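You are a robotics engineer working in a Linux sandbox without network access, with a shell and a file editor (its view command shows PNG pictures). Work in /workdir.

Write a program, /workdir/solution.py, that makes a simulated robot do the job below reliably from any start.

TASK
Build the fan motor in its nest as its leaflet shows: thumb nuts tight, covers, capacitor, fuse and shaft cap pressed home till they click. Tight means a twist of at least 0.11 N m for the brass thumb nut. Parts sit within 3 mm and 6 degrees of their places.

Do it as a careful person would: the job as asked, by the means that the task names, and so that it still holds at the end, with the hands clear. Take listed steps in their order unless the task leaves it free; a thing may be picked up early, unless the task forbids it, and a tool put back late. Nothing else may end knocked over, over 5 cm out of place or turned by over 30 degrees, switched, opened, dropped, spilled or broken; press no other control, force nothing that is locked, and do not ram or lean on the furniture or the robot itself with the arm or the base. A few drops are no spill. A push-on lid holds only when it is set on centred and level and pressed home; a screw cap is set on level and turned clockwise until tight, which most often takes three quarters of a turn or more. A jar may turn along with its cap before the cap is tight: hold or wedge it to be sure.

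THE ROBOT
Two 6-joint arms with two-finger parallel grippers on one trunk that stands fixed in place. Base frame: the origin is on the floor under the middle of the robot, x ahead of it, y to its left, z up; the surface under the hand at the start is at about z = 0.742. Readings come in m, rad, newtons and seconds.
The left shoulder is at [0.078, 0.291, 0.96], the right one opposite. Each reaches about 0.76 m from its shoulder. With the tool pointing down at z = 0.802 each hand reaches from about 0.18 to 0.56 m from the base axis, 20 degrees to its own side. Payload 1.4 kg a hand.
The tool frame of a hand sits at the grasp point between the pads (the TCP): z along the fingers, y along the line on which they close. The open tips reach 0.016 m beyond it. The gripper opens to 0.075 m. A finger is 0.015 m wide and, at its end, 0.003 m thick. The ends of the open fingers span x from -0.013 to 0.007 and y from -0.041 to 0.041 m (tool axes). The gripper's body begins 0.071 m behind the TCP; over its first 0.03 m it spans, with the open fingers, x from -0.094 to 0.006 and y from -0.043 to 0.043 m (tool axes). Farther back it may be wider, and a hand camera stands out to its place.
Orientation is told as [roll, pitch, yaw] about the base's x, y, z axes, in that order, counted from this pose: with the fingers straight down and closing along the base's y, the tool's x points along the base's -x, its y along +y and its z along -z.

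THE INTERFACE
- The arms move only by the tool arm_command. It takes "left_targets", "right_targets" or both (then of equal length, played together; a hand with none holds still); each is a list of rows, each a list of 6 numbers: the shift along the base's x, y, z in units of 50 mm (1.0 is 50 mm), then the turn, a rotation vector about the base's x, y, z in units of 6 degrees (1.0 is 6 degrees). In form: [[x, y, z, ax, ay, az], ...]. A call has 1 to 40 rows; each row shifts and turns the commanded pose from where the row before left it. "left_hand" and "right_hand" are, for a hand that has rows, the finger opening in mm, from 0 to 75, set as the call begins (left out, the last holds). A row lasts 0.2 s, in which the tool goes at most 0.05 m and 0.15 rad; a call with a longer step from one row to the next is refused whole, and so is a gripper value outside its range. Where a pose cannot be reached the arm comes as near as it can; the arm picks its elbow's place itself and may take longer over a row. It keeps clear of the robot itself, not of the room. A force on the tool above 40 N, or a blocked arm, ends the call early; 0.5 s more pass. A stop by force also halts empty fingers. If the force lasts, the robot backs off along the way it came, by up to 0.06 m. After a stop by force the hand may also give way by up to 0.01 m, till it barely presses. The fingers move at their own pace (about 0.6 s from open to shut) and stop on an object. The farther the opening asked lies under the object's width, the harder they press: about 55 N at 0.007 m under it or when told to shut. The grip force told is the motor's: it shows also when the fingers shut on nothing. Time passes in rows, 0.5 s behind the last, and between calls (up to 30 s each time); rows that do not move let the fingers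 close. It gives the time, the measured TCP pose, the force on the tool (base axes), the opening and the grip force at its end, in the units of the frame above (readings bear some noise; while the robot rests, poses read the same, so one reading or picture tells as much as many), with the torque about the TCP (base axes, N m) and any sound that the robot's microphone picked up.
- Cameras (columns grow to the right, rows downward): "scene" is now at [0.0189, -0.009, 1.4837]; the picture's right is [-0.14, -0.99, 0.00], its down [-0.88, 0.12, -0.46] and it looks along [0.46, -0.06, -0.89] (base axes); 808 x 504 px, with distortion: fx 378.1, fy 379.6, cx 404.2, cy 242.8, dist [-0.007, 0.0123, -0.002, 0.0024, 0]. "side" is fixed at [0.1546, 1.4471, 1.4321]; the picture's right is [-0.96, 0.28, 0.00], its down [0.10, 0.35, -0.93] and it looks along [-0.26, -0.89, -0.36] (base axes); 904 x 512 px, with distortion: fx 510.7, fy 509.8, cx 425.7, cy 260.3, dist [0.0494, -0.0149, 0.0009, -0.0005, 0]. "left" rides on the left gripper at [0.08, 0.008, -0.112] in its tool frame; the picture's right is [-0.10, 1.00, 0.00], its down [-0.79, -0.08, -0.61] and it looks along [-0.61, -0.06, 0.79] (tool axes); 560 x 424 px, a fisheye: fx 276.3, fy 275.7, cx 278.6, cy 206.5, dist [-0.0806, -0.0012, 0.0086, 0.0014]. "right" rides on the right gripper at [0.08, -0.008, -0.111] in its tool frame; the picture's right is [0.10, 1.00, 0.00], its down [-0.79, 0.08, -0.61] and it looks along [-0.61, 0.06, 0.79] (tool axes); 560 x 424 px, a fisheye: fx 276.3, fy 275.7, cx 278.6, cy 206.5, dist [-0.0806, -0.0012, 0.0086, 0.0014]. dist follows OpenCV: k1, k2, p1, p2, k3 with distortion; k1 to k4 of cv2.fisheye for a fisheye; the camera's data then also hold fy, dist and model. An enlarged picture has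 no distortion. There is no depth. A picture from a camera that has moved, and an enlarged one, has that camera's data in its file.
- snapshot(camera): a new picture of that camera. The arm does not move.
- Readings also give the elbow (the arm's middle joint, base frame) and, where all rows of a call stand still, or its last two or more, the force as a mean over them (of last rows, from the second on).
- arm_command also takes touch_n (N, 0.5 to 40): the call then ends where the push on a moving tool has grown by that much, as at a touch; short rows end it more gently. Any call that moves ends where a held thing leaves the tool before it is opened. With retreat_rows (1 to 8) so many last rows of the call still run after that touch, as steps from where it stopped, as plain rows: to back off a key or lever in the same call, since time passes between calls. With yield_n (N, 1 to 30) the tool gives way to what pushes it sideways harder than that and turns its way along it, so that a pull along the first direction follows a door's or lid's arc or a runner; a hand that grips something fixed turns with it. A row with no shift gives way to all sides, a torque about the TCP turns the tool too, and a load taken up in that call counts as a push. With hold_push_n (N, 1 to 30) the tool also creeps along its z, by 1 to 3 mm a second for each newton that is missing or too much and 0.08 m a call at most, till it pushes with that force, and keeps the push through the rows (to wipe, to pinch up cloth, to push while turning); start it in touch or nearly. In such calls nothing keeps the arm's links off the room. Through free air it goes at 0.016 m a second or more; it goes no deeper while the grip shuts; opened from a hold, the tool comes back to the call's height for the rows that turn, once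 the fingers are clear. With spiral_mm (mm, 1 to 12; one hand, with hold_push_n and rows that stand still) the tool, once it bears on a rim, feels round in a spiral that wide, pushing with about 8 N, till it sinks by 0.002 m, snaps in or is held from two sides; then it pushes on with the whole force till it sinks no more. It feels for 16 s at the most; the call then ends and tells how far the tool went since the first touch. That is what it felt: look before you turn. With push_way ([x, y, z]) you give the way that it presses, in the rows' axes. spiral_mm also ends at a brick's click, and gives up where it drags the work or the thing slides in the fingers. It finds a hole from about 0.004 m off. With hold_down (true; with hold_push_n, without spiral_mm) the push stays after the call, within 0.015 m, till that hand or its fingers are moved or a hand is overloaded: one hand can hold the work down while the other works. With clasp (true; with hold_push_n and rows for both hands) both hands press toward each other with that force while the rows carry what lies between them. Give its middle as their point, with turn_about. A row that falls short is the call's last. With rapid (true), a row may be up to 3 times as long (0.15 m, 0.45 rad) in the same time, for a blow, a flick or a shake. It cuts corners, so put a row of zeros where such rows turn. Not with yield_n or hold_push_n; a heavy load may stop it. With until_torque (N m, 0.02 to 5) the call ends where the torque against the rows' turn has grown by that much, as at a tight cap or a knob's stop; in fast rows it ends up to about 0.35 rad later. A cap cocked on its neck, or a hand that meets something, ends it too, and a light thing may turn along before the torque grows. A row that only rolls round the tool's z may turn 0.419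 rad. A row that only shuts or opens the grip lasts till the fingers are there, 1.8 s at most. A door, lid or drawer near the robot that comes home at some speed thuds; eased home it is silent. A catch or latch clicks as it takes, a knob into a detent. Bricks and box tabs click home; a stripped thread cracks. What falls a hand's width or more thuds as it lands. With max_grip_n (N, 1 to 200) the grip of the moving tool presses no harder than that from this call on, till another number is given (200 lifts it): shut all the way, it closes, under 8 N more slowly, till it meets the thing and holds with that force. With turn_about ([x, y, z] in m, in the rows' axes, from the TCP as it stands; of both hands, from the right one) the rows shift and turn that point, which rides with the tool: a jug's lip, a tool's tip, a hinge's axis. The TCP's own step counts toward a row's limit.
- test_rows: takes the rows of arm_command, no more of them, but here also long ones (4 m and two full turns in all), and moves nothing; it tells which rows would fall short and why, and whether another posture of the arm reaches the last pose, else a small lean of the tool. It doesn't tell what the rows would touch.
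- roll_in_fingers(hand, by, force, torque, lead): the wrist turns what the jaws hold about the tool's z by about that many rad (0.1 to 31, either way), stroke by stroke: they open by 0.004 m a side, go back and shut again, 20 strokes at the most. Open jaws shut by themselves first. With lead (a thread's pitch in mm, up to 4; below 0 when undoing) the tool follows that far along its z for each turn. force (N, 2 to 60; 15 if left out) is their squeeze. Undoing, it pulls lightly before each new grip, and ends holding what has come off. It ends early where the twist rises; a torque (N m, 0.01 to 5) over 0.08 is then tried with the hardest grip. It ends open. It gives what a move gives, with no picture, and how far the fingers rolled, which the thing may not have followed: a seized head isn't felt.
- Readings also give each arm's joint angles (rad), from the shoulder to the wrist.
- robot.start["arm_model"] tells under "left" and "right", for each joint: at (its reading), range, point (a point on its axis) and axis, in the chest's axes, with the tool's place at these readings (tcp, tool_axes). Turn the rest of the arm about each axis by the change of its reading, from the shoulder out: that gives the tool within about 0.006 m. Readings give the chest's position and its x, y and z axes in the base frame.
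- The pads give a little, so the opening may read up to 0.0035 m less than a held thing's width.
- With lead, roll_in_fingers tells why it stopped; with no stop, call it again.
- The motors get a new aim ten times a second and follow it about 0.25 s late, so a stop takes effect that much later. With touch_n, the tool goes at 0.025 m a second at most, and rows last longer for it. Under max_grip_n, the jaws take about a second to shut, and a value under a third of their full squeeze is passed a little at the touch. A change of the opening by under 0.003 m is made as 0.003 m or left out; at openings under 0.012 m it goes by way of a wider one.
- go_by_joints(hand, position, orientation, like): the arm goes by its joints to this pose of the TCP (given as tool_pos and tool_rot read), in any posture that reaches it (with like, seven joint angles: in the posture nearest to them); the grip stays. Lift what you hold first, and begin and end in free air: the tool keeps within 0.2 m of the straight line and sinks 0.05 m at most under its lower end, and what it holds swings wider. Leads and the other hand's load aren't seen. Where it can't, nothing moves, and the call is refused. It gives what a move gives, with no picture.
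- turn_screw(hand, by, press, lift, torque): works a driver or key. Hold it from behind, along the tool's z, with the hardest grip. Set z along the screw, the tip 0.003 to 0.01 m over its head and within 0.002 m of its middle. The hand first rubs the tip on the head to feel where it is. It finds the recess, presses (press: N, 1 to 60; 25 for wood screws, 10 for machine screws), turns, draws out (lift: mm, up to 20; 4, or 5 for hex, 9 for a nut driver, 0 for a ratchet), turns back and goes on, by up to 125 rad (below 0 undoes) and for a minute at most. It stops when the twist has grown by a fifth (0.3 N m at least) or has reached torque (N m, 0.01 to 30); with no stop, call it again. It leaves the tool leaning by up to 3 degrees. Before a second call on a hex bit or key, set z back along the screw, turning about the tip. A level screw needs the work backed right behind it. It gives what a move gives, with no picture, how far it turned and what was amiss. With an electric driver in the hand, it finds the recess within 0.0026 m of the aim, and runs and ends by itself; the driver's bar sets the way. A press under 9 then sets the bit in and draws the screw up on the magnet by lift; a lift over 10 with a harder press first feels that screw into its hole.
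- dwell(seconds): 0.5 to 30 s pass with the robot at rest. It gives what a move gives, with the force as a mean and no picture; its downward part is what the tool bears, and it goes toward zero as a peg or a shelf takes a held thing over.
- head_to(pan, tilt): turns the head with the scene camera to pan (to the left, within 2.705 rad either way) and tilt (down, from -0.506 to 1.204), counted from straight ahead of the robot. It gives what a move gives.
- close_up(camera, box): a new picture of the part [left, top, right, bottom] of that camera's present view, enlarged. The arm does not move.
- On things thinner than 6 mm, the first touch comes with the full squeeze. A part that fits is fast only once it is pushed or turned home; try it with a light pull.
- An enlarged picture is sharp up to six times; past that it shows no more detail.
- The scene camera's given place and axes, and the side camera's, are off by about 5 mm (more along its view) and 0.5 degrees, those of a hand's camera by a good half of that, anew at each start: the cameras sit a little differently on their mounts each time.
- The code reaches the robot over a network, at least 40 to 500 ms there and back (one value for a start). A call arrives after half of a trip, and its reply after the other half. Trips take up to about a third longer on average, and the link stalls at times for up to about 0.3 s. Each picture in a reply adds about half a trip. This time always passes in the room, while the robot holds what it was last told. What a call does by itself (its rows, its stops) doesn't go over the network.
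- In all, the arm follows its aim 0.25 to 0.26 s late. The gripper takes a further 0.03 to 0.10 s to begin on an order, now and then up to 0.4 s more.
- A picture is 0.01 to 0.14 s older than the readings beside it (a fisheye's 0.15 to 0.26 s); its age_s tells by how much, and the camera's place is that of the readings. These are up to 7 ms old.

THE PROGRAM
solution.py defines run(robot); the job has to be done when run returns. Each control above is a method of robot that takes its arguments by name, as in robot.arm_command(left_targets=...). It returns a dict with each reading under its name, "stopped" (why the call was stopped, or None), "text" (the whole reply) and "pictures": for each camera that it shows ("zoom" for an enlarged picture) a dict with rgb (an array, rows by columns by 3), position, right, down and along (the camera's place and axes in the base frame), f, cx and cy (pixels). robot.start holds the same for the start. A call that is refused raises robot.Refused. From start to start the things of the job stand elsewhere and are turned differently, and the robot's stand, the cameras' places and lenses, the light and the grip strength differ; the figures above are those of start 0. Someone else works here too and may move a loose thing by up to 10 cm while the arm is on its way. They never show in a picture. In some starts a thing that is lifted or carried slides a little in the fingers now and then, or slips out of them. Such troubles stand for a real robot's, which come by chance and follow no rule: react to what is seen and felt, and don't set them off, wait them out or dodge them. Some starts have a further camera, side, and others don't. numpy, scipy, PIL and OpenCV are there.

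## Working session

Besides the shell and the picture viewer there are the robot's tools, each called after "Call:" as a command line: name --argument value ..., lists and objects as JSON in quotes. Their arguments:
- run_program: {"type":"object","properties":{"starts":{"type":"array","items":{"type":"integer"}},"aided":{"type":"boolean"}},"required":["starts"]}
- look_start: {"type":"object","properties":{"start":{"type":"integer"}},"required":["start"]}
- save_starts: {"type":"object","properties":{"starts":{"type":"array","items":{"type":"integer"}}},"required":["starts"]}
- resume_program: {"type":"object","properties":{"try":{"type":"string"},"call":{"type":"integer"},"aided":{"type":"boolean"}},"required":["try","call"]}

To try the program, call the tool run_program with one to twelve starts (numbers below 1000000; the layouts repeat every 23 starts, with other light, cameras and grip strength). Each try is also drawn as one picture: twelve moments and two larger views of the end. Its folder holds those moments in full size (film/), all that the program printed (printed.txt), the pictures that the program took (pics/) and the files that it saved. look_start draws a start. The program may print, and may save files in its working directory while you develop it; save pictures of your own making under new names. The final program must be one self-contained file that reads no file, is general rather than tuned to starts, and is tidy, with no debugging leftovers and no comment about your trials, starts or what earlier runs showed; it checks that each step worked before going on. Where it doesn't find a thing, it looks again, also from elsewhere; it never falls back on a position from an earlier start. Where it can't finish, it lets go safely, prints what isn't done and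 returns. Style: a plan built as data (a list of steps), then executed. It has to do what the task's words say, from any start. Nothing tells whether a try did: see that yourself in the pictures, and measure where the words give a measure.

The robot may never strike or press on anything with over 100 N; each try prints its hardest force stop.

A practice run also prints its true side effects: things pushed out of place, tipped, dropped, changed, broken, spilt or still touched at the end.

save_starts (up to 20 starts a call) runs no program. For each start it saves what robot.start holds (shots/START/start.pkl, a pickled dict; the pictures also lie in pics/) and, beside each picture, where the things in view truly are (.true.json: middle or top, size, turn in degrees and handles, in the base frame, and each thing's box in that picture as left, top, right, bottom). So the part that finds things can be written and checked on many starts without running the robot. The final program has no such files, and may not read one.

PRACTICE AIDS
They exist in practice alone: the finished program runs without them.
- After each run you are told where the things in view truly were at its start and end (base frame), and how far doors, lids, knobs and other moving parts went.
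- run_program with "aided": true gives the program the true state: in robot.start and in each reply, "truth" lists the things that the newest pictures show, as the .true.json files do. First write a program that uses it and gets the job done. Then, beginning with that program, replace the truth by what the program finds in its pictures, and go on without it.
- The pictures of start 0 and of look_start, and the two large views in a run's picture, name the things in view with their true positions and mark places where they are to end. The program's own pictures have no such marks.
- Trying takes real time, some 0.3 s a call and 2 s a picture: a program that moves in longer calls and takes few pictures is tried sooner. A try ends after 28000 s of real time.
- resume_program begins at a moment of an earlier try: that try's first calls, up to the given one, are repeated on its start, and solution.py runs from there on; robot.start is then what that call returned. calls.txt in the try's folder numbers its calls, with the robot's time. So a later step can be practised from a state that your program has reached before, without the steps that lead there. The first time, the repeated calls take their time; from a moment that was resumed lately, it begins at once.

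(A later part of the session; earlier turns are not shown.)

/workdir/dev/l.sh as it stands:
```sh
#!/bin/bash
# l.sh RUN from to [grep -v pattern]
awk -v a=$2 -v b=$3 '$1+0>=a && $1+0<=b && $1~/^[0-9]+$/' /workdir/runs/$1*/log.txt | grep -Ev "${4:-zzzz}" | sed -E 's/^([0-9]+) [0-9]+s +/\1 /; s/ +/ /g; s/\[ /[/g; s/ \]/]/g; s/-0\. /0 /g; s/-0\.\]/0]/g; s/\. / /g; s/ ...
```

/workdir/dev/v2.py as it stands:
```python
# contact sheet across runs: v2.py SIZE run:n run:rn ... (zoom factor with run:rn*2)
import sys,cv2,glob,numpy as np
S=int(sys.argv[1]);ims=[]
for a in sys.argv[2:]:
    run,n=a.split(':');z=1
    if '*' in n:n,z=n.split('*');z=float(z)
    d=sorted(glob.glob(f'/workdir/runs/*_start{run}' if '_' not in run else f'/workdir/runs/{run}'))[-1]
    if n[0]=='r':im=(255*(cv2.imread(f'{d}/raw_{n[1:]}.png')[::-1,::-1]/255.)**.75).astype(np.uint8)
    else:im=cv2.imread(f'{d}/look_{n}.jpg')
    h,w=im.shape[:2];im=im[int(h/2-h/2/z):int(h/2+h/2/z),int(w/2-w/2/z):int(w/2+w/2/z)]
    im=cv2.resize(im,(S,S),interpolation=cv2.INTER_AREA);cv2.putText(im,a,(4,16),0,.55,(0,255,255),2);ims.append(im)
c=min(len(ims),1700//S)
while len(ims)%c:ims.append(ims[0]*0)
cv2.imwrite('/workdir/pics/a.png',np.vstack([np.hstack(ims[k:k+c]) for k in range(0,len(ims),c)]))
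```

Call:
run_program --starts '[161,163,166,168,171,173,174,175,180,181,182,183]'

```text
start 161: the program ran to its end; ended at 3653 s after 1286 calls; force stops 0; side effects: none; picture: runs/047_start161/film.png
truly, at the start (base frame, m): stator middle [0.416, 0.197, 0.763], turned 93.0 degrees; rotor middle [0.228, -0.089, 0.809], turned 179.0 degrees; front motor shield middle [0.378, -0.149, 0.756], turned -91.0 degrees; bronze bush middle [0.33, 0.227, 0.752], turned -24.0 degrees; felt ring middle [0.327, 0.165, 0.75], turned 34.0 degrees; red spacer middle [0.456, -0.113, 0.748], turned -16.0 degrees; bronze bush middle [0.535, 0.214, 0.752], turned -158.0 degrees; felt ring middle [0.258, 0.174, 0.75], turned -10.0 degrees; red spacer middle [0.49, 0.253, 0.748], turned -175.0 degrees; brass thumb nut middle [0.524, 0.01, 0.749], turned 156.0 degrees; brass thumb nut middle [0.532, -0.271, 0.749], turned -44.0 degrees; brass thumb nut middle [0.5, -0.115, 0.749], turned 82.0 degrees; brass thumb nut middle [0.311, -0.07, 0.749], turned 128.0 degrees; black bearing cover middle [0.31, 0.086, 0.754], turned -167.0 degrees; blue bearing cover middle [0.259, -0.18, 0.754], turned 12.0 degrees; black capacitor middle [0.289, 0.002, 0.751], turned 65.0 degrees
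truly, at the end (base frame, m): stator middle [0.439, 0.016, 0.801], turned 89.0 degrees; rotor middle [0.439, 0.016, 0.824], turned -91.0 degrees; front motor shield middle [0.439, 0.017, 0.824], turned -91.0 degrees; bronze bush middle [0.439, 0.016, 0.839], turned 7.0 degrees; felt ring middle [0.441, 0.016, 0.763], turned -7.0 degrees; red spacer middle [0.44, 0.016, 0.784], turned 2.0 degrees; bronze bush middle [0.44, 0.016, 0.765], turned 171.0 degrees; felt ring middle [0.44, 0.017, 0.837], turned -44.0 degrees; red spacer middle [0.439, 0.017, 0.817], turned 109.0 degrees; brass thumb nut middle [0.409, 0.048, 0.836], turned 78.0 degrees; brass thumb nut middle [0.408, -0.015, 0.836], turned -104.0 degrees; brass thumb nut middle [0.471, -0.016, 0.836], turned 68.0 degrees; brass thumb nut middle [0.472, 0.047, 0.836], turned 119.0 degrees; black bearing cover middle [0.44, 0.016, 0.768], turned 152.0 degrees; blue bearing cover middle [0.439, 0.017, 0.841], turned 54.0 degrees; black capacitor middle [0.44, -0.05, 0.77], turned -91.0 degrees
done 1286 calls

start 163: the program ran to its end; ended at 3681 s after 1470 calls; force stops 0; side effects: none; picture: runs/047_start163/film.png
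truly, at the start (base frame, m): stator middle [0.425, 0.133, 0.763], turned -100.0 degrees; rotor middle [0.674, -0.06, 0.809], turned -100.0 degrees; front motor shield middle [0.643, -0.232, 0.756], turned 15.0 degrees; bronze bush middle [0.278, -0.043, 0.752], turned -5.0 degrees; felt ring middle [0.549, 0.079, 0.75], turned 139.0 degrees; red spacer middle [0.296, 0.035, 0.748], turned 85.0 degrees; bronze bush middle [0.456, -0.079, 0.752], turned 23.0 degrees; felt ring middle [0.372, 0.018, 0.75], turned 121.0 degrees; red spacer middle [0.416, -0.061, 0.748], turned -86.0 degrees; brass thumb nut middle [0.587, -0.134, 0.749], turned 159.0 degrees; brass thumb nut middle [0.533, -0.161, 0.749], turned 165.0 degrees; brass thumb nut middle [0.621, 0.012, 0.749], turned -139.0 degrees; brass thumb nut middle [0.559, -0.197, 0.749], turned 137.0 degrees; black bearing cover middle [0.359, -0.077, 0.754], turned -48.0 degrees; blue bearing cover middle [0.464, -0.137, 0.754], turned 134.0 degrees; black capacitor middle [0.504, -0.244, 0.751], turned 13.0 degrees
truly, at the end (base frame, m): stator middle [0.512, -0.031, 0.801], turned -136.0 degrees; rotor middle [0.511, -0.032, 0.824], turned -101.0 degrees; front motor shield middle [0.512, -0.032, 0.824], turned 45.0 degrees; bronze bush middle [0.511, -0.032, 0.839], turned -80.0 degrees; felt ring middle [0.512, -0.031, 0.763], turned -159.0 degrees; red spacer middle [0.512, -0.032, 0.817], turned 84.0 degrees; felt ring middle [0.512, -0.032, 0.837], turned 111.0 degrees; brass thumb nut middle [0.512, 0.013, 0.836], turned 121.0 degrees; brass thumb nut middle [0.467, -0.031, 0.836], turned 111.0 degrees; brass thumb nut middle [0.556, -0.031, 0.836], turned 142.0 degrees; brass thumb nut middle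 [0.512, -0.076, 0.836], turned 99.0 degrees; black bearing cover middle [0.512, -0.031, 0.768], turned -121.0 degrees; blue bearing cover middle [0.512, -0.032, 0.841], turned 133.0 degrees; black capacitor middle [0.558, -0.078, 0.77], turned -44.0 degrees; white thermal fuse middle [0.465, 0.016, 0.767], turned -46.0 degrees; yellow shaft cap middle [0.511, -0.032, 0.883], turned 138.0 degrees
done 1470 calls

start 166: the program ran to its end; ended at 2858 s after 1041 calls; force stops 0; side effects: none; picture: runs/047_start166/film.png
truly, at the start (base frame, m): stator middle [0.464, -0.129, 0.763], turned 150.0 degrees; rotor middle [0.473, -0.407, 0.809], turned -87.0 degrees; front motor shield middle [0.371, -0.5, 0.756], turned 88.0 degrees; bronze bush middle [0.244, -0.21, 0.752], turned 135.0 degrees; felt ring middle [0.215, -0.105, 0.75], turned -11.0 degrees; red spacer middle [0.472, -0.291, 0.748], turned -45.0 degrees; bronze bush middle [0.185, -0.378, 0.752], turned 108.0 degrees; felt ring middle [0.344, -0.082, 0.75], turned 122.0 degrees; red spacer middle [0.188, -0.228, 0.748], turned -141.0 degrees; brass thumb nut middle [0.265, -0.44, 0.749], turned 103.0 degrees; brass thumb nut middle [0.219, -0.157, 0.749], turned -162.0 degrees; brass thumb nut middle [0.33, -0.431, 0.749], turned 33.0 degrees; brass thumb nut middle [0.22, -0.421, 0.749], turned -81.0 degrees; black bearing cover middle [0.294, -0.199, 0.754], turned -83.0 degrees; blue bearing cover middle [0.242, -0.306, 0.754], turned 90.0 degrees; black capacitor middle [0.294, -0.379, 0.751], turned -66.0 degrees
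truly, at the end (base frame, m): stator middle [0.39, -0.284, 0.801], turned 180.0 degrees; rotor middle [0.39, -0.284, 0.824], turned -73.0 degrees; front motor shield middle [0.39, -0.284, 0.824], turned 89.0 degrees; bronze bush middle [0.39, -0.284, 0.765], turned 104.0 degrees; felt ring middle [0.39, -0.284, 0.837], turned 81.0 degrees; red spacer middle [0.389, -0.284, 0.784], turned -16.0 degrees; bronze bush middle [0.39, -0.284, 0.839], turned 3.0 degrees; felt ring middle [0.39, -0.284, 0.763], turned 171.0 degrees; red spacer middle [0.39, -0.284, 0.817], turned 130.0 degrees; brass thumb nut middle [0.422, -0.252, 0.836], turned 158.0 degrees; brass thumb nut middle [0.359, -0.252, 0.836], turned -160.0 degrees; brass thumb nut middle [0.421, -0.315, 0.836], turned 25.0 degrees; brass thumb nut middle [0.358, -0.315, 0.836], turned -170.0 degrees; black bearing cover middle [0.39, -0.284, 0.768], turned -72.0 degrees; blue bearing cover middle [0.39, -0.284, 0.841], turned 15.0 degrees; black capacitor middle [0.39, -0.35, 0.77], turned 90.0 degrees
done 1041 calls

start 168: the program ran to its end; ended at 2976 s after 1347 calls; force stops 0; side effects: none; picture: runs/047_start168/film.png
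truly, at the start (base frame, m): stator middle [0.343, 0.156, 0.763], turned 149.0 degrees; rotor middle [0.674, 0.143, 0.764], turned 30.0 degrees; front motor shield middle [0.649, -0.065, 0.756], turned -77.0 degrees; bronze bush middle [0.537, 0.288, 0.752], turned -88.0 degrees; felt ring middle [0.275, 0.101, 0.75], turned -54.0 degrees; red spacer middle [0.443, 0.004, 0.748], turned -47.0 degrees; bronze bush middle [0.528, 0.208, 0.752], turned -28.0 degrees; felt ring middle [0.449, 0.18, 0.75], turned -55.0 degrees; red spacer middle [0.688, 0.079, 0.748], turned -126.0 degrees; brass thumb nut middle [0.405, -0.061, 0.749], turned 16.0 degrees; brass thumb nut middle [0.445, -0.093, 0.749], turned -52.0 degrees; brass thumb nut middle [0.548, -0.149, 0.749], turned -31.0 degrees; black bearing cover middle [0.375, 0.017, 0.754], turned 105.0 degrees; blue bearing cover middle [0.501, -0.041, 0.754], turned -30.0 degrees; black capacitor middle [0.622, -0.169, 0.751], turned -122.0 degrees; white thermal fuse middle [0.514, -0.188, 0.749], turned -113.0 degrees
truly, at the end (base frame, m): stator middle [0.547, 0.075, 0.801], turned 135.0 degrees; rotor middle [0.547, 0.075, 0.824], turned -56.0 degrees; front motor shield middle [0.547, 0.075, 0.824], turned -45.0 degrees; felt ring middle [0.547, 0.075, 0.837], turned -7.0 degrees; bronze bush middle [0.548, 0.075, 0.765], turned -12.0 degrees; felt ring middle [0.548, 0.075, 0.763], turned -8.0 degrees; red spacer middle [0.548, 0.076, 0.817], turned -94.0 degrees; brass thumb nut middle [0.503, 0.075, 0.836], turned -122.0 degrees; brass thumb nut middle [0.548, 0.119, 0.836], turned 8.0 degrees; brass thumb nut middle [0.592, 0.075, 0.836], turned -50.0 degrees; brass thumb nut middle [0.548, 0.03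, 0.836], turned -45.0 degrees; black bearing cover middle [0.548, 0.075, 0.768], turned -46.0 degrees; blue bearing cover middle [0.547, 0.075, 0.841], turned -14.0 degrees; black capacitor middle [0.594, 0.028, 0.77], turned -45.0 degrees; white thermal fuse middle [0.501, 0.122, 0.767], turned 134.0 degrees; yellow shaft cap middle [0.547, 0.076, 0.883], turned -65.0 degrees
done 1347 calls

start 171: the program ran to its end; ended at 3086 s after 1358 calls; force stops 0; side effects: none; picture: runs/047_start171/film.png
truly, at the start (base frame, m): stator middle [0.358, 0.04, 0.763], turned -136.0 degrees; rotor middle [0.636, -0.033, 0.809], turned -45.0 degrees; front motor shield middle [0.592, -0.238, 0.756], turned 131.0 degrees; bronze bush middle [0.258, 0.015, 0.752], turned -34.0 degrees; felt ring middle [0.419, -0.169, 0.75], turned 172.0 degrees; red spacer middle [0.529, 0.084, 0.748], turned 102.0 degrees; bronze bush middle [0.443, 0.23, 0.752], turned 42.0 degrees; felt ring middle [0.308, -0.049, 0.75], turned 89.0 degrees; red spacer middle [0.436, -0.072, 0.748], turned -130.0 degrees; brass thumb nut middle [0.496, -0.29, 0.749], turned 75.0 degrees; brass thumb nut middle [0.519, -0.181, 0.749], turned -43.0 degrees; brass thumb nut middle [0.643, -0.158, 0.749], turned -153.0 degrees; brass thumb nut middle [0.609, 0.057, 0.749], turned -102.0 degrees; black bearing cover middle [0.476, -0.224, 0.754], turned 47.0 degrees; blue bearing cover middle [0.478, 0.122, 0.754], turned 143.0 degrees; black capacitor middle [0.367, -0.112, 0.751], turned -135.0 degrees
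truly, at the end (base frame, m): stator middle [0.511, -0.032, 0.801], turned -135.0 degrees; rotor middle [0.512, -0.032, 0.824], turned -45.0 degrees; front motor shield middle [0.512, -0.032, 0.824], turned 135.0 degrees; bronze bush middle [0.512, -0.032, 0.765], turned -110.0 degrees; felt ring middle [0.513, -0.031, 0.763], turned 157.0 degrees; red spacer middle [0.512, -0.032, 0.817], turned 102.0 degrees; bronze bush middle [0.512, -0.032, 0.839], turned 11.0 degrees; felt ring middle [0.512, -0.033, 0.837], turned 60.0 degrees; brass thumb nut middle [0.512, -0.076, 0.836], turned 59.0 degrees; brass thumb nut middle [0.512, 0.013, 0.836], turned -31.0 degrees; brass thumb nut middle [0.467, -0.031, 0.836], turned 166.0 degrees; brass thumb nut middle [0.557, -0.032, 0.836], turned -99.0 degrees; black bearing cover middle [0.512, -0.032, 0.768], turned 3.0 degrees; blue bearing cover middle [0.512, -0.032, 0.841], turned 128.0 degrees; black capacitor middle [0.559, -0.078, 0.77], turned -45.0 degrees; white thermal fuse middle [0.466, 0.015, 0.767], turned 135.0 degrees
done 1358 calls

start 173: the program ran to its end; ended at 3587 s after 1544 calls; force stops 0; side effects: mo block was pushed out of place; picture: runs/047_start173/film.png
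truly, at the start (base frame, m): stator middle [0.446, 0.083, 0.763], turned 127.0 degrees; rotor middle [0.76, -0.158, 0.809], turned 172.0 degrees; front motor shield middle [0.636, -0.243, 0.756], turned -61.0 degrees; bronze bush middle [0.259, -0.015, 0.752], turned 141.0 degrees; felt ring middle [0.411, -0.194, 0.75], turned 9.0 degrees; red spacer middle [0.52, -0.308, 0.748], turned 19.0 degrees; bronze bush middle [0.59, 0.044, 0.752], turned -90.0 degrees; felt ring middle [0.38, 0.02, 0.75], turned 107.0 degrees; red spacer middle [0.48, -0.229, 0.748], turned -151.0 degrees; brass thumb nut middle [0.551, 0.076, 0.749], turned 86.0 degrees; brass thumb nut middle [0.787, -0.155, 0.749], turned -166.0 degrees; brass thumb nut middle [0.632, -0.007, 0.749], turned -35.0 degrees; brass thumb nut middle [0.528, -0.186, 0.749], turned -69.0 degrees; black bearing cover middle [0.473, -0.144, 0.754], turned -1.0 degrees; blue bearing cover middle [0.614, -0.357, 0.754], turned 28.0 degrees; black capacitor middle [0.383, -0.122, 0.751], turned 19.0 degrees
truly, at the end (base frame, m): stator middle [0.527, -0.073, 0.804], turned 115.0 degrees; rotor middle [0.529, -0.072, 0.827], turned -179.0 degrees; front motor shield middle [0.528, -0.073, 0.828], turned -65.0 degrees; bronze bush middle [0.259, -0.015, 0.752], turned 141.0 degrees; felt ring middle [0.526, -0.074, 0.766], turned -74.0 degrees; red spacer middle [0.529, -0.072, 0.821], turned 12.0 degrees; bronze bush middle [0.526, -0.074, 0.768], turned -90.0 degrees; felt ring middle [0.38, 0.02, 0.75], turned 107.0 degrees; red spacer middle [0.526, -0.074, 0.787], turned 166.0 degrees; brass thumb nut middle [0.487, -0.056, 0.843], turned 74.0 degrees; brass thumb nut middle [0.33, 0.006, 0.749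], turned -111.0 degrees; brass thumb nut middle [0.571, -0.086, 0.837], turned -42.0 degrees; brass thumb nut middle [0.544, -0.03, 0.836], turned -135.0 degrees; black bearing cover middle [0.526, -0.074, 0.771], turned -48.0 degrees; blue bearing cover middle [0.614, -0.357, 0.754], turned 28.0 degrees; black capacitor middle [0.554, -0.134, 0.774], turned -64.0 degrees
GAVE UP at 25 screw the thumb nut tight call 1353
GAVE UP at 26 set the nut in call 1544
done 1544 calls

start 174: the program ran to its end; ended at 2911 s after 1098 calls; force stops 0; side effects: none; picture: runs/047_start174/film.png
truly, at the start (base frame, m): stator middle [0.359, 0.226, 0.763], turned -45.0 degrees; rotor middle [0.576, 0.197, 0.809], turned 113.0 degrees; front motor shield middle [0.599, -0.045, 0.756], turned -57.0 degrees; bronze bush middle [0.438, -0.053, 0.752], turned -101.0 degrees; felt ring middle [0.285, 0.112, 0.75], turned -122.0 degrees; red spacer middle [0.401, -0.093, 0.748], turned -78.0 degrees; bronze bush middle [0.224, 0.102, 0.752], turned 164.0 degrees; felt ring middle [0.445, 0.304, 0.75], turned 105.0 degrees; red spacer middle [0.34, 0.088, 0.748], turned 123.0 degrees; brass thumb nut middle [0.618, 0.134, 0.749], turned 15.0 degrees; brass thumb nut middle [0.719, -0.075, 0.749], turned -6.0 degrees; brass thumb nut middle [0.477, 0.258, 0.749], turned 24.0 degrees; brass thumb nut middle [0.554, -0.224, 0.749], turned -68.0 degrees; black bearing cover middle [0.593, -0.177, 0.754], turned 104.0 degrees; blue bearing cover middle [0.399, 0.058, 0.754], turned 74.0 degrees; black capacitor middle [0.514, -0.117, 0.751], turned -130.0 degrees
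truly, at the end (base frame, m): stator middle [0.512, 0.111, 0.801], turned -45.0 degrees; rotor middle [0.512, 0.11, 0.824], turned 115.0 degrees; front motor shield middle [0.512, 0.11, 0.824], turned -45.0 degrees; bronze bush middle [0.512, 0.11, 0.765], turned -58.0 degrees; felt ring middle [0.511, 0.11, 0.837], turned -92.0 degrees; red spacer middle [0.512, 0.11, 0.817], turned -33.0 degrees; bronze bush middle [0.511, 0.11, 0.839], turned -150.0 degrees; felt ring middle [0.512, 0.11, 0.763], turned 111.0 degrees; red spacer middle [0.512, 0.11, 0.784], turned 153.0 degrees; brass thumb nut middle [0.557, 0.11, 0.836], turned -31.0 degrees; brass thumb nut middle [0.468, 0.111, 0.836], turned 8.0 degrees; brass thumb nut middle [0.512, 0.155, 0.836], turned -27.0 degrees; brass thumb nut middle [0.512, 0.066, 0.836], turned -71.0 degrees; black bearing cover middle [0.512, 0.11, 0.768], turned 89.0 degrees; blue bearing cover middle [0.512, 0.11, 0.841], turned 74.0 degrees; black capacitor middle [0.558, 0.063, 0.77], turned 134.0 degrees
done 1098 calls

start 175: the program ran to its end; ended at 3255 s after 1394 calls; force stops 0; side effects: none; picture: runs/047_start175/film.png
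truly, at the start (base frame, m): stator middle [0.506, 0.231, 0.763], turned 48.0 degrees; rotor middle [0.749, -0.013, 0.764], turned 177.0 degrees; front motor shield middle [0.527, -0.118, 0.756], turned 47.0 degrees; bronze bush middle [0.415, 0.152, 0.752], turned 128.0 degrees; felt ring middle [0.419, 0.014, 0.75], turned 15.0 degrees; red spacer middle [0.402, 0.283, 0.748], turned 71.0 degrees; bronze bush middle [0.499, 0.072, 0.752], turned 90.0 degrees; felt ring middle [0.476, -0.004, 0.75], turned -175.0 degrees; red spacer middle [0.424, -0.187, 0.748], turned 65.0 degrees; brass thumb nut middle [0.615, -0.208, 0.749], turned 35.0 degrees; brass thumb nut middle [0.629, 0.187, 0.749], turned -111.0 degrees; brass thumb nut middle [0.37, 0.101, 0.749], turned 92.0 degrees; brass thumb nut middle [0.525, -0.009, 0.749], turned -96.0 degrees; black bearing cover middle [0.477, 0.124, 0.754], turned 0.0 degrees; blue bearing cover middle [0.691, 0.14, 0.754], turned 4.0 degrees; black capacitor middle [0.397, -0.11, 0.751], turned 105.0 degrees
truly, at the end (base frame, m): stator middle [0.589, 0.066, 0.801], turned 90.0 degrees; rotor middle [0.589, 0.066, 0.824], turned 124.0 degrees; front motor shield middle [0.589, 0.066, 0.824], turned 90.0 degrees; bronze bush middle [0.588, 0.066, 0.839], turned 113.0 degrees; felt ring middle [0.588, 0.066, 0.837], turned 26.0 degrees; red spacer middle [0.589, 0.066, 0.784], turned 47.0 degrees; bronze bush middle [0.589, 0.066, 0.765], turned 75.0 degrees; felt ring middle [0.59, 0.066, 0.763], turned -159.0 degrees; red spacer middle [0.588, 0.066, 0.817], turned 96.0 degrees; brass thumb nut middle [0.558, 0.034, 0.836], turned 11.0 degrees; brass thumb nut middle [0.621, 0.097, 0.836], turned -158.0 degrees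; brass thumb nut middle [0.558, 0.097, 0.836], turned 52.0 degrees; brass thumb nut middle [0.621, 0.034, 0.836], turned 170.0 degrees; black bearing cover middle [0.589, 0.066, 0.768], turned 14.0 degrees; blue bearing cover middle [0.589, 0.066, 0.841], turned 3.0 degrees; black capacitor middle [0.589, 0.0, 0.77], turned -90.0 degrees
done 1394 calls

start 180: the program ran to its end; ended at 1388 s after 632 calls; force stops 1, the hardest at 78 N; side effects: none; picture: runs/047_start180/film.png
truly, at the start (base frame, m): stator middle [0.453, 0.304, 0.763], turned 54.0 degrees; rotor middle [0.778, 0.018, 0.809], turned 125.0 degrees; front motor shield middle [0.648, 0.024, 0.756], turned -55.0 degrees; bronze bush middle [0.431, 0.214, 0.752], turned -35.0 degrees; felt ring middle [0.281, 0.205, 0.75], turned 135.0 degrees; red spacer middle [0.682, 0.176, 0.748], turned -28.0 degrees; bronze bush middle [0.431, 0.047, 0.752], turned -85.0 degrees; felt ring middle [0.369, 0.245, 0.75], turned -98.0 degrees; red spacer middle [0.403, 0.003, 0.748], turned 124.0 degrees; brass thumb nut middle [0.638, 0.206, 0.749], turned -12.0 degrees; brass thumb nut middle [0.664, -0.142, 0.749], turned -113.0 degrees; brass thumb nut middle [0.612, -0.136, 0.749], turned 41.0 degrees; brass thumb nut middle [0.435, -0.018, 0.749], turned -52.0 degrees; black bearing cover middle [0.303, 0.134, 0.754], turned -169.0 degrees; blue bearing cover middle [0.459, 0.107, 0.754], turned -2.0 degrees; black capacitor middle [0.545, -0.008, 0.751], turned 151.0 degrees
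truly, at the end (base frame, m): stator middle [0.546, 0.145, 0.801], turned 45.0 degrees; rotor middle [0.778, 0.018, 0.809], turned 125.0 degrees; front motor shield middle [0.648, 0.024, 0.756], turned -55.0 degrees; bronze bush middle [0.546, 0.145, 0.765], turned -18.0 degrees; felt ring middle [0.281, 0.205, 0.75], turned 135.0 degrees; bronze bush middle [0.431, 0.047, 0.752], turned -85.0 degrees; felt ring middle [0.546, 0.145, 0.763], turned 22.0 degrees; red spacer middle [0.403, 0.003, 0.748], turned 124.0 degrees; brass thumb nut middle [0.638, 0.206, 0.749], turned -12.0 degrees; brass thumb nut middle [0.379, 0.138, 0.749], turned -67.0 degrees; brass thumb nut middle [0.554, -0.041, 0.749], turned 57.0 degrees; brass thumb nut middle [0.435, -0.018, 0.749], turned -52.0 degrees; black bearing cover middle [0.546, 0.146, 0.768], turned -78.0 degrees; blue bearing cover middle [0.459, 0.107, 0.754], turned -2.0 degrees; black capacitor middle [0.574, 0.118, 0.766], turned -45.0 degrees; white thermal fuse middle [0.5, 0.192, 0.767], turned 136.0 degrees
GAVE UP at 6 press the capacitor home call 283
GAVE UP at 17 set the rotor in call 632
done 632 calls

start 181: the program ran to its end; ended at 2807 s after 1219 calls; force stops 0; side effects: none; picture: runs/047_start181/film.png
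truly, at the start (base frame, m): stator middle [0.457, 0.224, 0.763], turned -142.0 degrees; rotor middle [0.645, -0.313, 0.765], turned 21.0 degrees; front motor shield middle [0.591, -0.106, 0.756], turned 49.0 degrees; bronze bush middle [0.392, 0.105, 0.752], turned -128.0 degrees; felt ring middle [0.295, 0.098, 0.75], turned -113.0 degrees; red spacer middle [0.323, -0.089, 0.748], turned 53.0 degrees; bronze bush middle [0.381, 0.052, 0.752], turned -171.0 degrees; felt ring middle [0.486, -0.081, 0.75], turned -83.0 degrees; red spacer middle [0.585, 0.092, 0.748], turned -88.0 degrees; brass thumb nut middle [0.622, 0.147, 0.749], turned -25.0 degrees; brass thumb nut middle [0.624, -0.18, 0.749], turned 4.0 degrees; brass thumb nut middle [0.735, -0.114, 0.749], turned 17.0 degrees; brass thumb nut middle [0.56, -0.178, 0.749], turned -35.0 degrees; black bearing cover middle [0.554, 0.18, 0.754], turned -39.0 degrees; blue bearing cover middle [0.349, -0.017, 0.754], turned -143.0 degrees; black capacitor middle [0.353, 0.171, 0.751], turned 140.0 degrees
truly, at the end (base frame, m): stator middle [0.511, 0.038, 0.801], turned -135.0 degrees; rotor middle [0.511, 0.038, 0.824], turned 12.0 degrees; front motor shield middle [0.511, 0.038, 0.824], turned 45.0 degrees; bronze bush middle [0.511, 0.038, 0.839], turned -98.0 degrees; felt ring middle [0.511, 0.039, 0.837], turned -81.0 degrees; red spacer middle [0.512, 0.038, 0.817], turned 126.0 degrees; bronze bush middle [0.512, 0.039, 0.765], turned -141.0 degrees; felt ring middle [0.512, 0.039, 0.763], turned -110.0 degrees; red spacer middle [0.511, 0.039, 0.784], turned -68.0 degrees; brass thumb nut middle [0.556, 0.039, 0.836], turned -60.0 degrees; brass thumb nut middle [0.467, 0.039, 0.836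], turned -14.0 degrees; brass thumb nut middle [0.512, -0.006, 0.836], turned 13.0 degrees; brass thumb nut middle [0.512, 0.083, 0.836], turned -67.0 degrees; black bearing cover middle [0.512, 0.039, 0.768], turned 21.0 degrees; blue bearing cover middle [0.511, 0.038, 0.841], turned -127.0 degrees; black capacitor middle [0.559, -0.008, 0.77], turned -45.0 degrees
done 1219 calls

start 182: the program ran to its end; ended at 1104 s after 456 calls; force stops 0; side effects: none; picture: runs/047_start182/film.png
truly, at the start (base frame, m): stator middle [0.452, 0.342, 0.763], turned -149.0 degrees; rotor middle [0.576, 0.24, 0.809], turned 150.0 degrees; front motor shield middle [0.597, 0.04, 0.756], turned -116.0 degrees; bronze bush middle [0.362, 0.328, 0.752], turned -134.0 degrees; felt ring middle [0.258, 0.239, 0.75], turned -105.0 degrees; red spacer middle [0.427, 0.027, 0.748], turned -2.0 degrees; bronze bush middle [0.453, -0.079, 0.752], turned 3.0 degrees; felt ring middle [0.384, 0.238, 0.75], turned -36.0 degrees; red spacer middle [0.666, 0.221, 0.748], turned 65.0 degrees; brass thumb nut middle [0.293, 0.121, 0.749], turned -33.0 degrees; brass thumb nut middle [0.538, -0.051, 0.749], turned -20.0 degrees; brass thumb nut middle [0.319, 0.191, 0.749], turned -176.0 degrees; brass thumb nut middle [0.445, 0.063, 0.749], turned 24.0 degrees; black bearing cover middle [0.368, 0.141, 0.754], turned -137.0 degrees; blue bearing cover middle [0.343, 0.065, 0.754], turned 177.0 degrees; black capacitor middle [0.659, -0.041, 0.751], turned 148.0 degrees
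truly, at the end (base frame, m): stator middle [0.452, 0.342, 0.763], turned -149.0 degrees; rotor middle [0.576, 0.24, 0.809], turned 150.0 degrees; front motor shield middle [0.598, 0.04, 0.756], turned -116.0 degrees; bronze bush middle [0.512, 0.181, 0.765], turned 135.0 degrees; felt ring middle [0.258, 0.239, 0.75], turned -105.0 degrees; red spacer middle [0.427, 0.027, 0.748], turned -2.0 degrees; bronze bush middle [0.453, -0.079, 0.752], turned 3.0 degrees; felt ring middle [0.511, 0.181, 0.763], turned -174.0 degrees; red spacer middle [0.683, 0.228, 0.748], turned 55.0 degrees; brass thumb nut middle [0.293, 0.121, 0.749], turned -33.0 degrees; brass thumb nut middle [0.538, -0.051, 0.749], turned -20.0 degrees; brass thumb nut middle [0.319, 0.191, 0.749], turned -176.0 degrees; brass thumb nut middle [0.445, 0.063, 0.749], turned 24.0 degrees; black bearing cover middle [0.511, 0.181, 0.768], turned -166.0 degrees; blue bearing cover middle [0.343, 0.065, 0.754], turned 177.0 degrees; black capacitor middle [0.558, 0.134, 0.77], turned 134.0 degrees
GAVE UP at 13 set the spacer in call 456
done 456 calls

start 183: the program ran to its end; ended at 3459 s after 1452 calls; force stops 0; side effects: none; picture: runs/047_start183/film.png
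truly, at the start (base frame, m): stator middle [0.412, 0.029, 0.763], turned 142.0 degrees; rotor middle [0.759, -0.195, 0.809], turned 0.0 degrees; front motor shield middle [0.639, -0.312, 0.756], turned 142.0 degrees; bronze bush middle [0.327, 0.05, 0.752], turned 2.0 degrees; felt ring middle [0.519, -0.256, 0.75], turned -129.0 degrees; red spacer middle [0.461, -0.251, 0.748], turned 41.0 degrees; bronze bush middle [0.298, 0.007, 0.752], turned -90.0 degrees; felt ring middle [0.592, 0.082, 0.75], turned -26.0 degrees; red spacer middle [0.378, -0.144, 0.748], turned -175.0 degrees; brass thumb nut middle [0.466, -0.157, 0.749], turned 176.0 degrees; brass thumb nut middle [0.422, -0.171, 0.749], turned -133.0 degrees; brass thumb nut middle [0.306, -0.048, 0.749], turned 136.0 degrees; brass thumb nut middle [0.768, -0.234, 0.749], turned 94.0 degrees; black bearing cover middle [0.61, -0.198, 0.754], turned 149.0 degrees; blue bearing cover middle [0.688, -0.051, 0.754], turned 132.0 degrees; black capacitor middle [0.417, -0.104, 0.751], turned -173.0 degrees
truly, at the end (base frame, m): stator middle [0.547, -0.067, 0.801], turned 135.0 degrees; rotor middle [0.547, -0.067, 0.824], turned 0.0 degrees; front motor shield middle [0.547, -0.067, 0.824], turned -135.0 degrees; bronze bush middle [0.547, -0.067, 0.765], turned -58.0 degrees; felt ring middle [0.547, -0.067, 0.837], turned -97.0 degrees; red spacer middle [0.547, -0.067, 0.817], turned 41.0 degrees; bronze bush middle [0.547, -0.067, 0.839], turned -150.0 degrees; felt ring middle [0.548, -0.067, 0.763], turned 7.0 degrees; red spacer middle [0.547, -0.067, 0.784], turned 170.0 degrees; brass thumb nut middle [0.592, -0.067, 0.836], turned 149.0 degrees; brass thumb nut middle [0.548, -0.022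, 0.836], turned -162.0 degrees; brass thumb nut middle [0.503, -0.067, 0.836], turned 36.0 degrees; brass thumb nut middle [0.548, -0.111, 0.836], turned 72.0 degrees; black bearing cover middle [0.548, -0.067, 0.768], turned 104.0 degrees; blue bearing cover middle [0.547, -0.067, 0.841], turned 102.0 degrees; black capacitor middle [0.594, -0.113, 0.77], turned 135.0 degrees
done 1452 calls
```

```bash
cd /workdir
for s in 173 180 182; do bash dev/s.sh 047_start$s | cut -c1-3800; done
```

```text
# 047_start173
0@0 find lost ['nut']; 1@6 find; 2@18 find; 3@30 fuse r30>30* l50>-40* l28>28 l27>28^^r (snap); 5@114 capacitor r50>-40* r28>28 r28>28^^r; 6@172 press THUMB (snap); 7@186 bush l24>24* [206 stop the held thing left th] r20>20 r19>20^r; 9@253 felt r-16>-16 [263 stop the held thing left th] r-15>-16^^; 11@280 black r-20>-20 r-20>-19^r; 12@309 press THUMB (snap); 13@323 spacer r20>20 r21>20^rr; 15@355 gather; 16@355 stator r24>24 r23>24^^; 17@386 rotor r64>64 r63>67^^r; 18@418 spacer r28>28 r29>28^r; 19@450 shield r28>28 r28>28^^^rr; 20@487 nut l48>48 l47>47^^rrrr; 21@536 screw tw0.165/19; 22@1068 nut r28>28 r28>28^; 23@1094 screw tw0.142/120; 24@1203 nut l28>28 l28>28^; 25@1231 screw tw0.000/124 !1308 the hand's camera does not find the nest lost [] !1318 the hand's camera does not find the nest lost [] !1328 the hand's camera does not find the nest lost [] !1338 the hand's camera does not find the nest lost [] !1348 the hand's camera does not find the nest lost []; 26@1353 nut NONE NONE NONE r52>52 NONE NONE NONE NONE r45>45 !1397 the fingers do not get down to the nut lost [] NONE NONE NONE NONE r47>47 lost [] r20>20 r21>20 !1446 the hand's camera does not find the nest r20>20* lost [] r20>20 r20>20 !1477 the hand's camera does not find the nest r20>20* lost []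 r20>20 r21>21 !1506 the hand's camera does not find the nest r21>21* lost [] r20>20 r20>20 !1532 the hand's camera does not find the nest r20>20* lost [] | end 1544 3586s
# 047_start180
0@0 find lost []; 1@6 find; 2@17 find; 3@30 fuse NONE NONE l50>50 lost [] l10>10* l-38>52* l28>28 l28>29^^r (snap); 5@130 capacitor l26>26* l-34>56* r48>48 r47>55^r; 6@211 press THUMB [220 stop the force on the tool ] THUMB [238 stop the arm was blocked (h] !253 the capacitor is not in its seat lost [] NONE NONE NONE NONE r44>44 !262 the capacitor is not where it was lost [] l30>30* !270 the capacitor is not where it was lost [] NONE NONE NONE NONE NONE !275 no grasp brings the capacitor to its place lost [] NONE NONE NONE NONE NONE !279 no grasp brings the capacitor to its place lost []; 7@283 bush l16>16 l16>16^r; 9@318 felt l-16>-16 [327 stop the held thing left th] l-16>-16^^; 11@347 black l-20>-20 l-19>-17^^rrr; 12@381 press THUMB (snap); 13@395 spacer l40>40 l40>40^^rrrrrrrrrrrr !454 the spacer does not go in l40>40* lost [] l16>16 l17>17^r; 15@495 gather NONE NONE NONE NONE; 16@495 stator l24>24 l24>25^; 17@524 rotor r88>88 !531 the rotor is not where it was lost [] r88>88 !542 the rotor is not where it was lost ['rotor'] r-18>56 !556 the rotor is not where it was lost ['rotor'] r85>84 !568 the rotor is not where it was lost ['rotor'] NONE r32>32 NONE r24>24 r-5>80 !627 the rotor is not where it was lost ['rotor'] | end 632 1387s
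# 047_start182
0@0 find lost []; 1@6 find; 2@17 find; 3@30 fuse r10>10* !37 the fuse is not where it was lost [] r22>22* l50>-40* l28>28 l28>30^^rrr (snap); 5@134 capacitor r54>54* r10>10* l50>-40* l12>12 l12>12^r (snap); 7@236 bush l12>12 l12>12^r; 9@275 felt l-16>-16 [286 stop the held thing left th] l-16>-16^r; 11@306 black l-16>-16 l-15>-14^; 12@333 press THUMB (snap); 13@348 spacer NONE NONE NONE NONE NONE NONE NONE NONE NONE NONE l48>48 !364 the fingers did not close on the spacer lost [] NONE NONE NONE NONE NONE NONE NONE NONE NONE NONE l50>50 !385 the fingers do not get down to the spacer lost [] NONE NONE NONE NONE NONE NONE NONE NONE NONE NONE l50>50 !406 the fingers did not close on the spacer lost [] NONE NONE NONE NONE NONE NONE NONE NONE NONE NONE l50>50 !429 the fingers did not close on the spacer lost [] NONE NONE NONE NONE NONE NONE NONE NONE NONE NONE l45>45 !451 the fingers do not get down to the spacer lost [] | end 456 1103s
```

```bash
cd /workdir; for s in 161 163 166 168 171 174 175 181 183; do bash dev/s.sh 047_start$s | tr ';' '\n' | grep -E '#|!|tw0|rrrrr|THUMB.*THUMB' | tr '\n' ';' | cut -c1-1500; echo; done; grep -c snap runs/047_start*/log.txt; grep -h "no click" runs/047_start*/log.txt
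```

```text
# 047_start161; 3@29 fuse r10>10* r54>-36* r-0>-0* l28>28 l29>30 [103 stop the held thing left th] (thud) !104 stopped in row 7 (left hand): the held thing left the t lost [] r-38>52* r12>12* l28>28 l29>30^r (snap); 20@529 nut r44>44 r45>51^^r !556 the nut is not in the fingers r51>-39* lost [] r16>16 r15>15^^; 21@598 screw tw0.184/86; 23@734 screw tw0.244/82; 24@841 nut r12>12 OTHERWISE@845 NONE NONE r1>1 lost [] r12>12 OTHERWISE@872 l10>10* [889 stop the held thing left th] !890 stopped in row 4 (left hand): the held thing left the t lost [] r12>12 OTHERWISE@899 l10>10* r-34>56 r-34>57^; 25@949 screw tw0.128/180; 27@1044 screw tw0.193/180;

# 047_start163; 18@448 spacer r24>24 r24>24^rrrrr; 21@587 screw tw0.227/19; 23@1022 screw tw0.187/120; 25@1138 screw tw0.219/142; 27@1241 screw tw0.149/112;

# 047_start166; 21@457 screw tw0.246/139; 23@558 screw tw0.240/139; 25@659 screw tw0.252/135; 26@736 nut r-4>-4 r-4>-4 [750 stop the held thing left th] (thud) !751 stopped in row 8 (right hand): the held thing left the  lost [] r12>12 OTHERWISE@759 r53>-38* r-34>56 r-34>57^^; 27@806 screw tw0.218/142;

# 047_start168; 21@566 screw tw0.263/30; 23@841 screw tw0.242/101; 25@960 screw tw0.267/150; 27@1068 screw tw0.130/109;

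# 047_start171; 21@511 screw tw0.145/22; 23@882 screw tw0.180/116; 25@993 screw tw0.255/150; 27@1092 screw tw0.192/112;

# 047_start174; 21@468 screw tw0.188/64; 23@633 screw tw0.232/109; 25@757 screw tw0.152/165; 27@846 screw tw0.147/112;

# 047_start175; 17@389 rotor r36>34* l-34>56 l-34>65^^r^^r^^r !473 the rotor does not go down l66>-25* lost [] l-34>56 l-34>56^^; 21@611 screw tw0.259/49; 23@840 screw tw0.191/52; 25@1021 screw tw0.269/135; 27@1142 screw tw0.144/112;

# 047_start181; 21@463 screw tw0.166/30; 23@750 screw tw0.209/112; 25@865 screw tw0.186/131; 26@942 nut r52>52 r51>55^^rrrrrrr; 27@993 screw tw0.162/116;

# 047_start183; 21@522 screw tw0.133/19; 23@955 screw tw0.184/109; 25@1087 screw tw0.203/150; 27@1201 screw tw0.197/112;

runs/047_start161/log.txt:5
runs/047_start163/log.txt:5
runs/047_start166/log.txt:5
runs/047_start168/log.txt:5
runs/047_start171/log.txt:5
runs/047_start173/log.txt:3
runs/047_start174/log.txt:5
runs/047_start175/log.txt:5
runs/047_start180/log.txt:2
runs/047_start181/log.txt:5
runs/047_start182/log.txt:3
runs/047_start183/log.txt:5
```

```bash
cd /workdir; bash dev/l.sh 047_start182 348 456 'NONE|None|nudge' | cut -c1-190 | head -90; python dev/v2.py 420 $(ls runs/047_start182/look_*.jpg | sed 's/.*look_//;s/.jpg//' | sort -n | awk '$1>348' | sed 's/^/047_start182:/' | head -12)
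```

```text
348 see black cover ok sup 0.79 n846 d [0 0 0.5] [0 0.1 0] at [0 0 13.5] tilt [0.1 0.1] yaw 15.0
348 ==== STEP 13 set the spacer in
348 PLAN spacer left pitch 48>48 final True cost 18.8 open 33 goal at [-185.8 -80.1 0] tilt [0 0] yaw 25.4
350 l approach.travel 3 tcp [515.7 173.1 864.5] F [3.1 -2.4 -0.9] w48.4 g0 
351 l travel.settle 37 tcp [654.8 250.9 850.8] F [-0.5 -0.8 0.2] w33.4 g0 
352 see spacer ok sup 0.91 n134 d [0.9 -3.1 2.1] [-0.1 0.1 -0.1] at [82.8 137.4 0] tilt [0.1 0.1] yaw 45.4
353 l approach.settle 16 tcp [652 249.3 844.6] F [2.6 -0.9 -0.2] w33.4 g0 
354 see spacer ok sup 0.94 n149 d [0.1 0.9 0.6] [0 -0.1 0.1] at [82.6 137.6 0] tilt [0.1 0.1] yaw 45.4
355 l approach.settle 16 tcp [653.2 249.9 849.3] F [-1.1 -0.8 0.3] w33.4 g0 
356 see spacer ok sup 0.92 n142 d [0.4 1.2 0] [0 0 0.1] at [82.5 137.8 0] tilt [0.1 0.2] yaw 45.4
357 l descend.glide 19 tcp [674.3 235.8 786.6] F [3.1 -0.2 -0.4] w33.4 g0 
358 see spacer ok sup 0.94 n249 d [1 -0.9 3] [0 -0.2 -0.1] at [82.6 137.6 0] tilt [0.1 0.2] yaw 45.4
359 l descend.glide 4 tcp [673.2 231.2 779.1] F [1.4 -0.3 0.4] w33.4 g0 
360 l descend.glide 5 tcp [668.3 225.7 764.7] F [2.9 1.6 -0.5] w33.4 g0 
361 l take.grip 7 tcp [670.2 224.3 766.6] F [2.7 1 -0.2] w0.0 g45 
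362 l take.let_go 2 tcp [670.3 224.6 766.2] F [-1.9 0.7 -1.1] w0.0 g44 
363 l let_go.grip 2 tcp [670.4 224.7 766.3] F [-0.6 -0.3 0.4] w7.9 g0 
364 l withdraw.glide 10 tcp [679 238.6 800] F [-3.2 -0.2 0.7] w7.9 g0 
364 PRINT Trouble: the fingers did not close on the spacer
365 l clear_hands.park 27 tcp [119.6 521.6 995.9] F [0.9 0.6 -0.3] w7.9 g0 
369 SURVEY lost []
369 PLAN spacer left pitch 50>50 final True cost 9.8 open 31 goal at [-185.8 -80.1 0] tilt [0.2 -0.2] yaw -54.6
372 l travel.settle 42 tcp [647.6 183.9 826.1] F [-0.3 0.2 0.5] w31.0 g0 
373 see spacer ok sup 0.90 n178 d [3.6 -4.5 2.1] [-0.3 -0.4 -0.3] at [84 137.3 0] tilt [0.1 0.2] yaw 45.3
374 l approach.settle 16 tcp [647.2 182.1 819.7] F [-0.3 -0.3 0.3] w31.0 g0 
375 see spacer ok sup 0.90 n189 d [0.1 -1.4 0.9] [0 0 -0.1] at [84.2 137.1 0] tilt [0.1 0.2] yaw 45.3
376 l approach.settle 16 tcp [646.8 182.4 825] F [-0.2 1.2 -1.1] w31.0 g0 
377 see spacer ok sup 0.91 n178 d [0.3 -0.4 0.4] [0 0 0] at [84.3 137.1 0] tilt [0.2 0.2] yaw 45.3
378 l descend.glide 16 tcp [668.4 200.7 784.6] F [1.1 -1 0.5] w31.0 g0 
381 l descend.glide 5 tcp [671.5 200.3 772.9] F [-1.7 0.5 0.8] w31.0 g0 
385 l withdraw.glide 10 tcp [673 202.8 807.8] F [-0.9 0.5 -0.3] w31.0 g0 
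385 PRINT Trouble: the fingers do not get down to the spacer
386 l clear_hands.park 29 tcp [113.9 514.1 997.3] F [0.2 -1.8 -1.3] w31.0 g0 
390 SURVEY lost []
390 PLAN spacer left pitch 50>50 final True cost 12.2 open 31 goal at [-185.8 -80.1 0] tilt [0.2 -0.2] yaw -54.7
393 l travel.settle 42 tcp [651 181.4 836.1] F [0.7 -0.6 0.8] w31.0 g0 
394 see spacer ok sup 0.87 n162 d [2.2 -3.3 2.6] [-0.3 -0.5 -0.2] at [84.7 136.8 0] tilt [0.1 0.2] yaw 45.3
395 l approach.settle 16 tcp [649.2 181.7 826.3] F [1.4 -0.9 0] w31.0 g0 
396 see spacer ok sup 0.90 n179 d [0.3 -0.6 0.8] [0 -0.1 0] at [84.7 136.8 0] tilt [0.1 0.2] yaw 45.3
397 l descend.glide 16 tcp [664.2 201.4 775.7] F [-1.1 1.1 0.8] w31.0 g0 
399 l descend.glide 6 tcp [670.9 200.1 769.3] F [-1.9 0.6 1.7] w31.0 g0 
403 l take.grip 7 tcp [668.2 201.3 759] F [1.1 -1.1 4.2] w0.0 g42 
404 l take.let_go 2 tcp [668.8 200.5 759.7] F [-0.4 0.9 1.8] w0.0 g42 
405 l let_go.grip 2 tcp [670.6 199.1 759.8] F [2.7 -1.5 0.9] w7.9 g0 
406 l withdraw.glide 10 tcp [670.3 200.2 793.8] F [-0.3 -0.1 -1.2] w7.9 g0 
406 PRINT Trouble: the fingers did not close on the spacer
407 l clear_hands.park 30 tcp [114.4 514.5 995.4] F [-0.4 -0.9 -0.1] w7.9 g0 
411 SURVEY lost []
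411 PLAN spacer left pitch 50>50 final True cost 14.9 open 31 goal at [-185.8 -80.1 0] tilt [0.2 -0.2] yaw -54.7
414 l travel.settle 42 tcp [648.3 181.6 824.1] F [1.7 -1.3 0.2] w31.0 g0 
415 see spacer ok sup 0.80 n178 d [15.8 2.5 2.6] [-0.7 -2.2 0] at [85.9 138.3 0] tilt [0 0.1] yaw 45.3
416 l approach.settle 17 tcp [648.4 182.2 820.4] F [1.7 -0.3 -0.9] w31.0 g0 
417 see spacer ok sup 0.84 n177 d [4.7 4.5 -1.7] [0 -0.1 0.5] at [86.3 138.9 0] tilt [0.1 0.1] yaw 45.5
418 l approach.settle 16 tcp [651.7 181.9 829] F [-0.5 1 0.2] w31.0 g0 
419 see spacer ok sup 0.88 n173 d [3 3.7 -1.3] [0 0.1 0.5] at [86.5 139.3 0] tilt [0.1 0.2] yaw 45.7
420 l descend.glide 17 tcp [668.9 204.5 774.2] F [-0.4 -0.3 -0.2] w31.0 g0 
423 l descend.glide 6 tcp [675 201.6 771.4] F [-3.6 0.9 1.3] w31.0 g0 
426 l take.grip 7 tcp [669.9 201.8 762.9] F [2.3 -0.8 4.4] w0.0 g33 
427 l take.let_go 2 tcp [672 202.3 766.2] F [1.2 -0.9 0.8] w0.0 g33 
428 l let_go.grip 2 tcp [671.7 202 765.1] F [2.7 -0.9 1.1] w7.9 g0 
429 l withdraw.glide 10 tcp [671.9 202.6 803.8] F [-0.4 -0.4 -1.5] w7.9 g0 
429 PRINT Trouble: the fingers did not close on the spacer
430 l clear_hands.park 31 tcp [113.7 514 995.2] F [-0.5 -1.7 -0.9] w7.9 g0 
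434 SURVEY lost []
434 PLAN spacer left pitch 45>45 final True cost 12.8 open 33 goal at [-185.8 -80.1 0] tilt [0 0.2] yaw 75.7
437 l travel.settle 41 tcp [649.7 185.8 850.2] F [2 -1.3 -0.1] w33.0 g0 
438 see spacer ok sup 0.85 n133 d [12.6 7.3 2.1] [-0.4 -1.7 0.7] at [86.3 140.8 0] tilt [0 0.1] yaw 45.6
439 l approach.settle 16 tcp [648.9 187.8 848.7] F [2.2 -1.2 -0.2] w33.0 g0 
440 see spacer ok sup 0.84 n142 d [5.2 3.8 -3.5] [-0.1 -0.3 0.5] at [86.4 141.2 0] tilt [0 0.1] yaw 45.7
441 l descend.glide 19 tcp [678.5 196.6 802.6] F [-2.9 0.9 1.5] w33.0 g0 
442 see spacer ok sup 0.94 n216 d [6.6 9.8 3.6] [0 -0.5 0.8] at [86.3 142.2 0] tilt [0.1 0.1] yaw 45.8
443 l descend.glide 7 tcp [676.7 198.8 791.7] F [-0.5 -0.1 0.1] w33.0 g0 
447 l descend.glide 5 tcp [670.7 202.9 763.1] F [2.6 -1.1 0.1] w33.0 g0 
451 l withdraw.glide 10 tcp [678.5 195.1 808.8] F [1.2 0.3 -0.3] w33.0 g0 
451 PRINT Trouble: the fingers do not get down to the spacer
452 l clear_hands.park 30 tcp [114.6 513.6 996.8] F [-0.9 -0.5 -0.4] w33.0 g0 
456 SURVEY lost []
```

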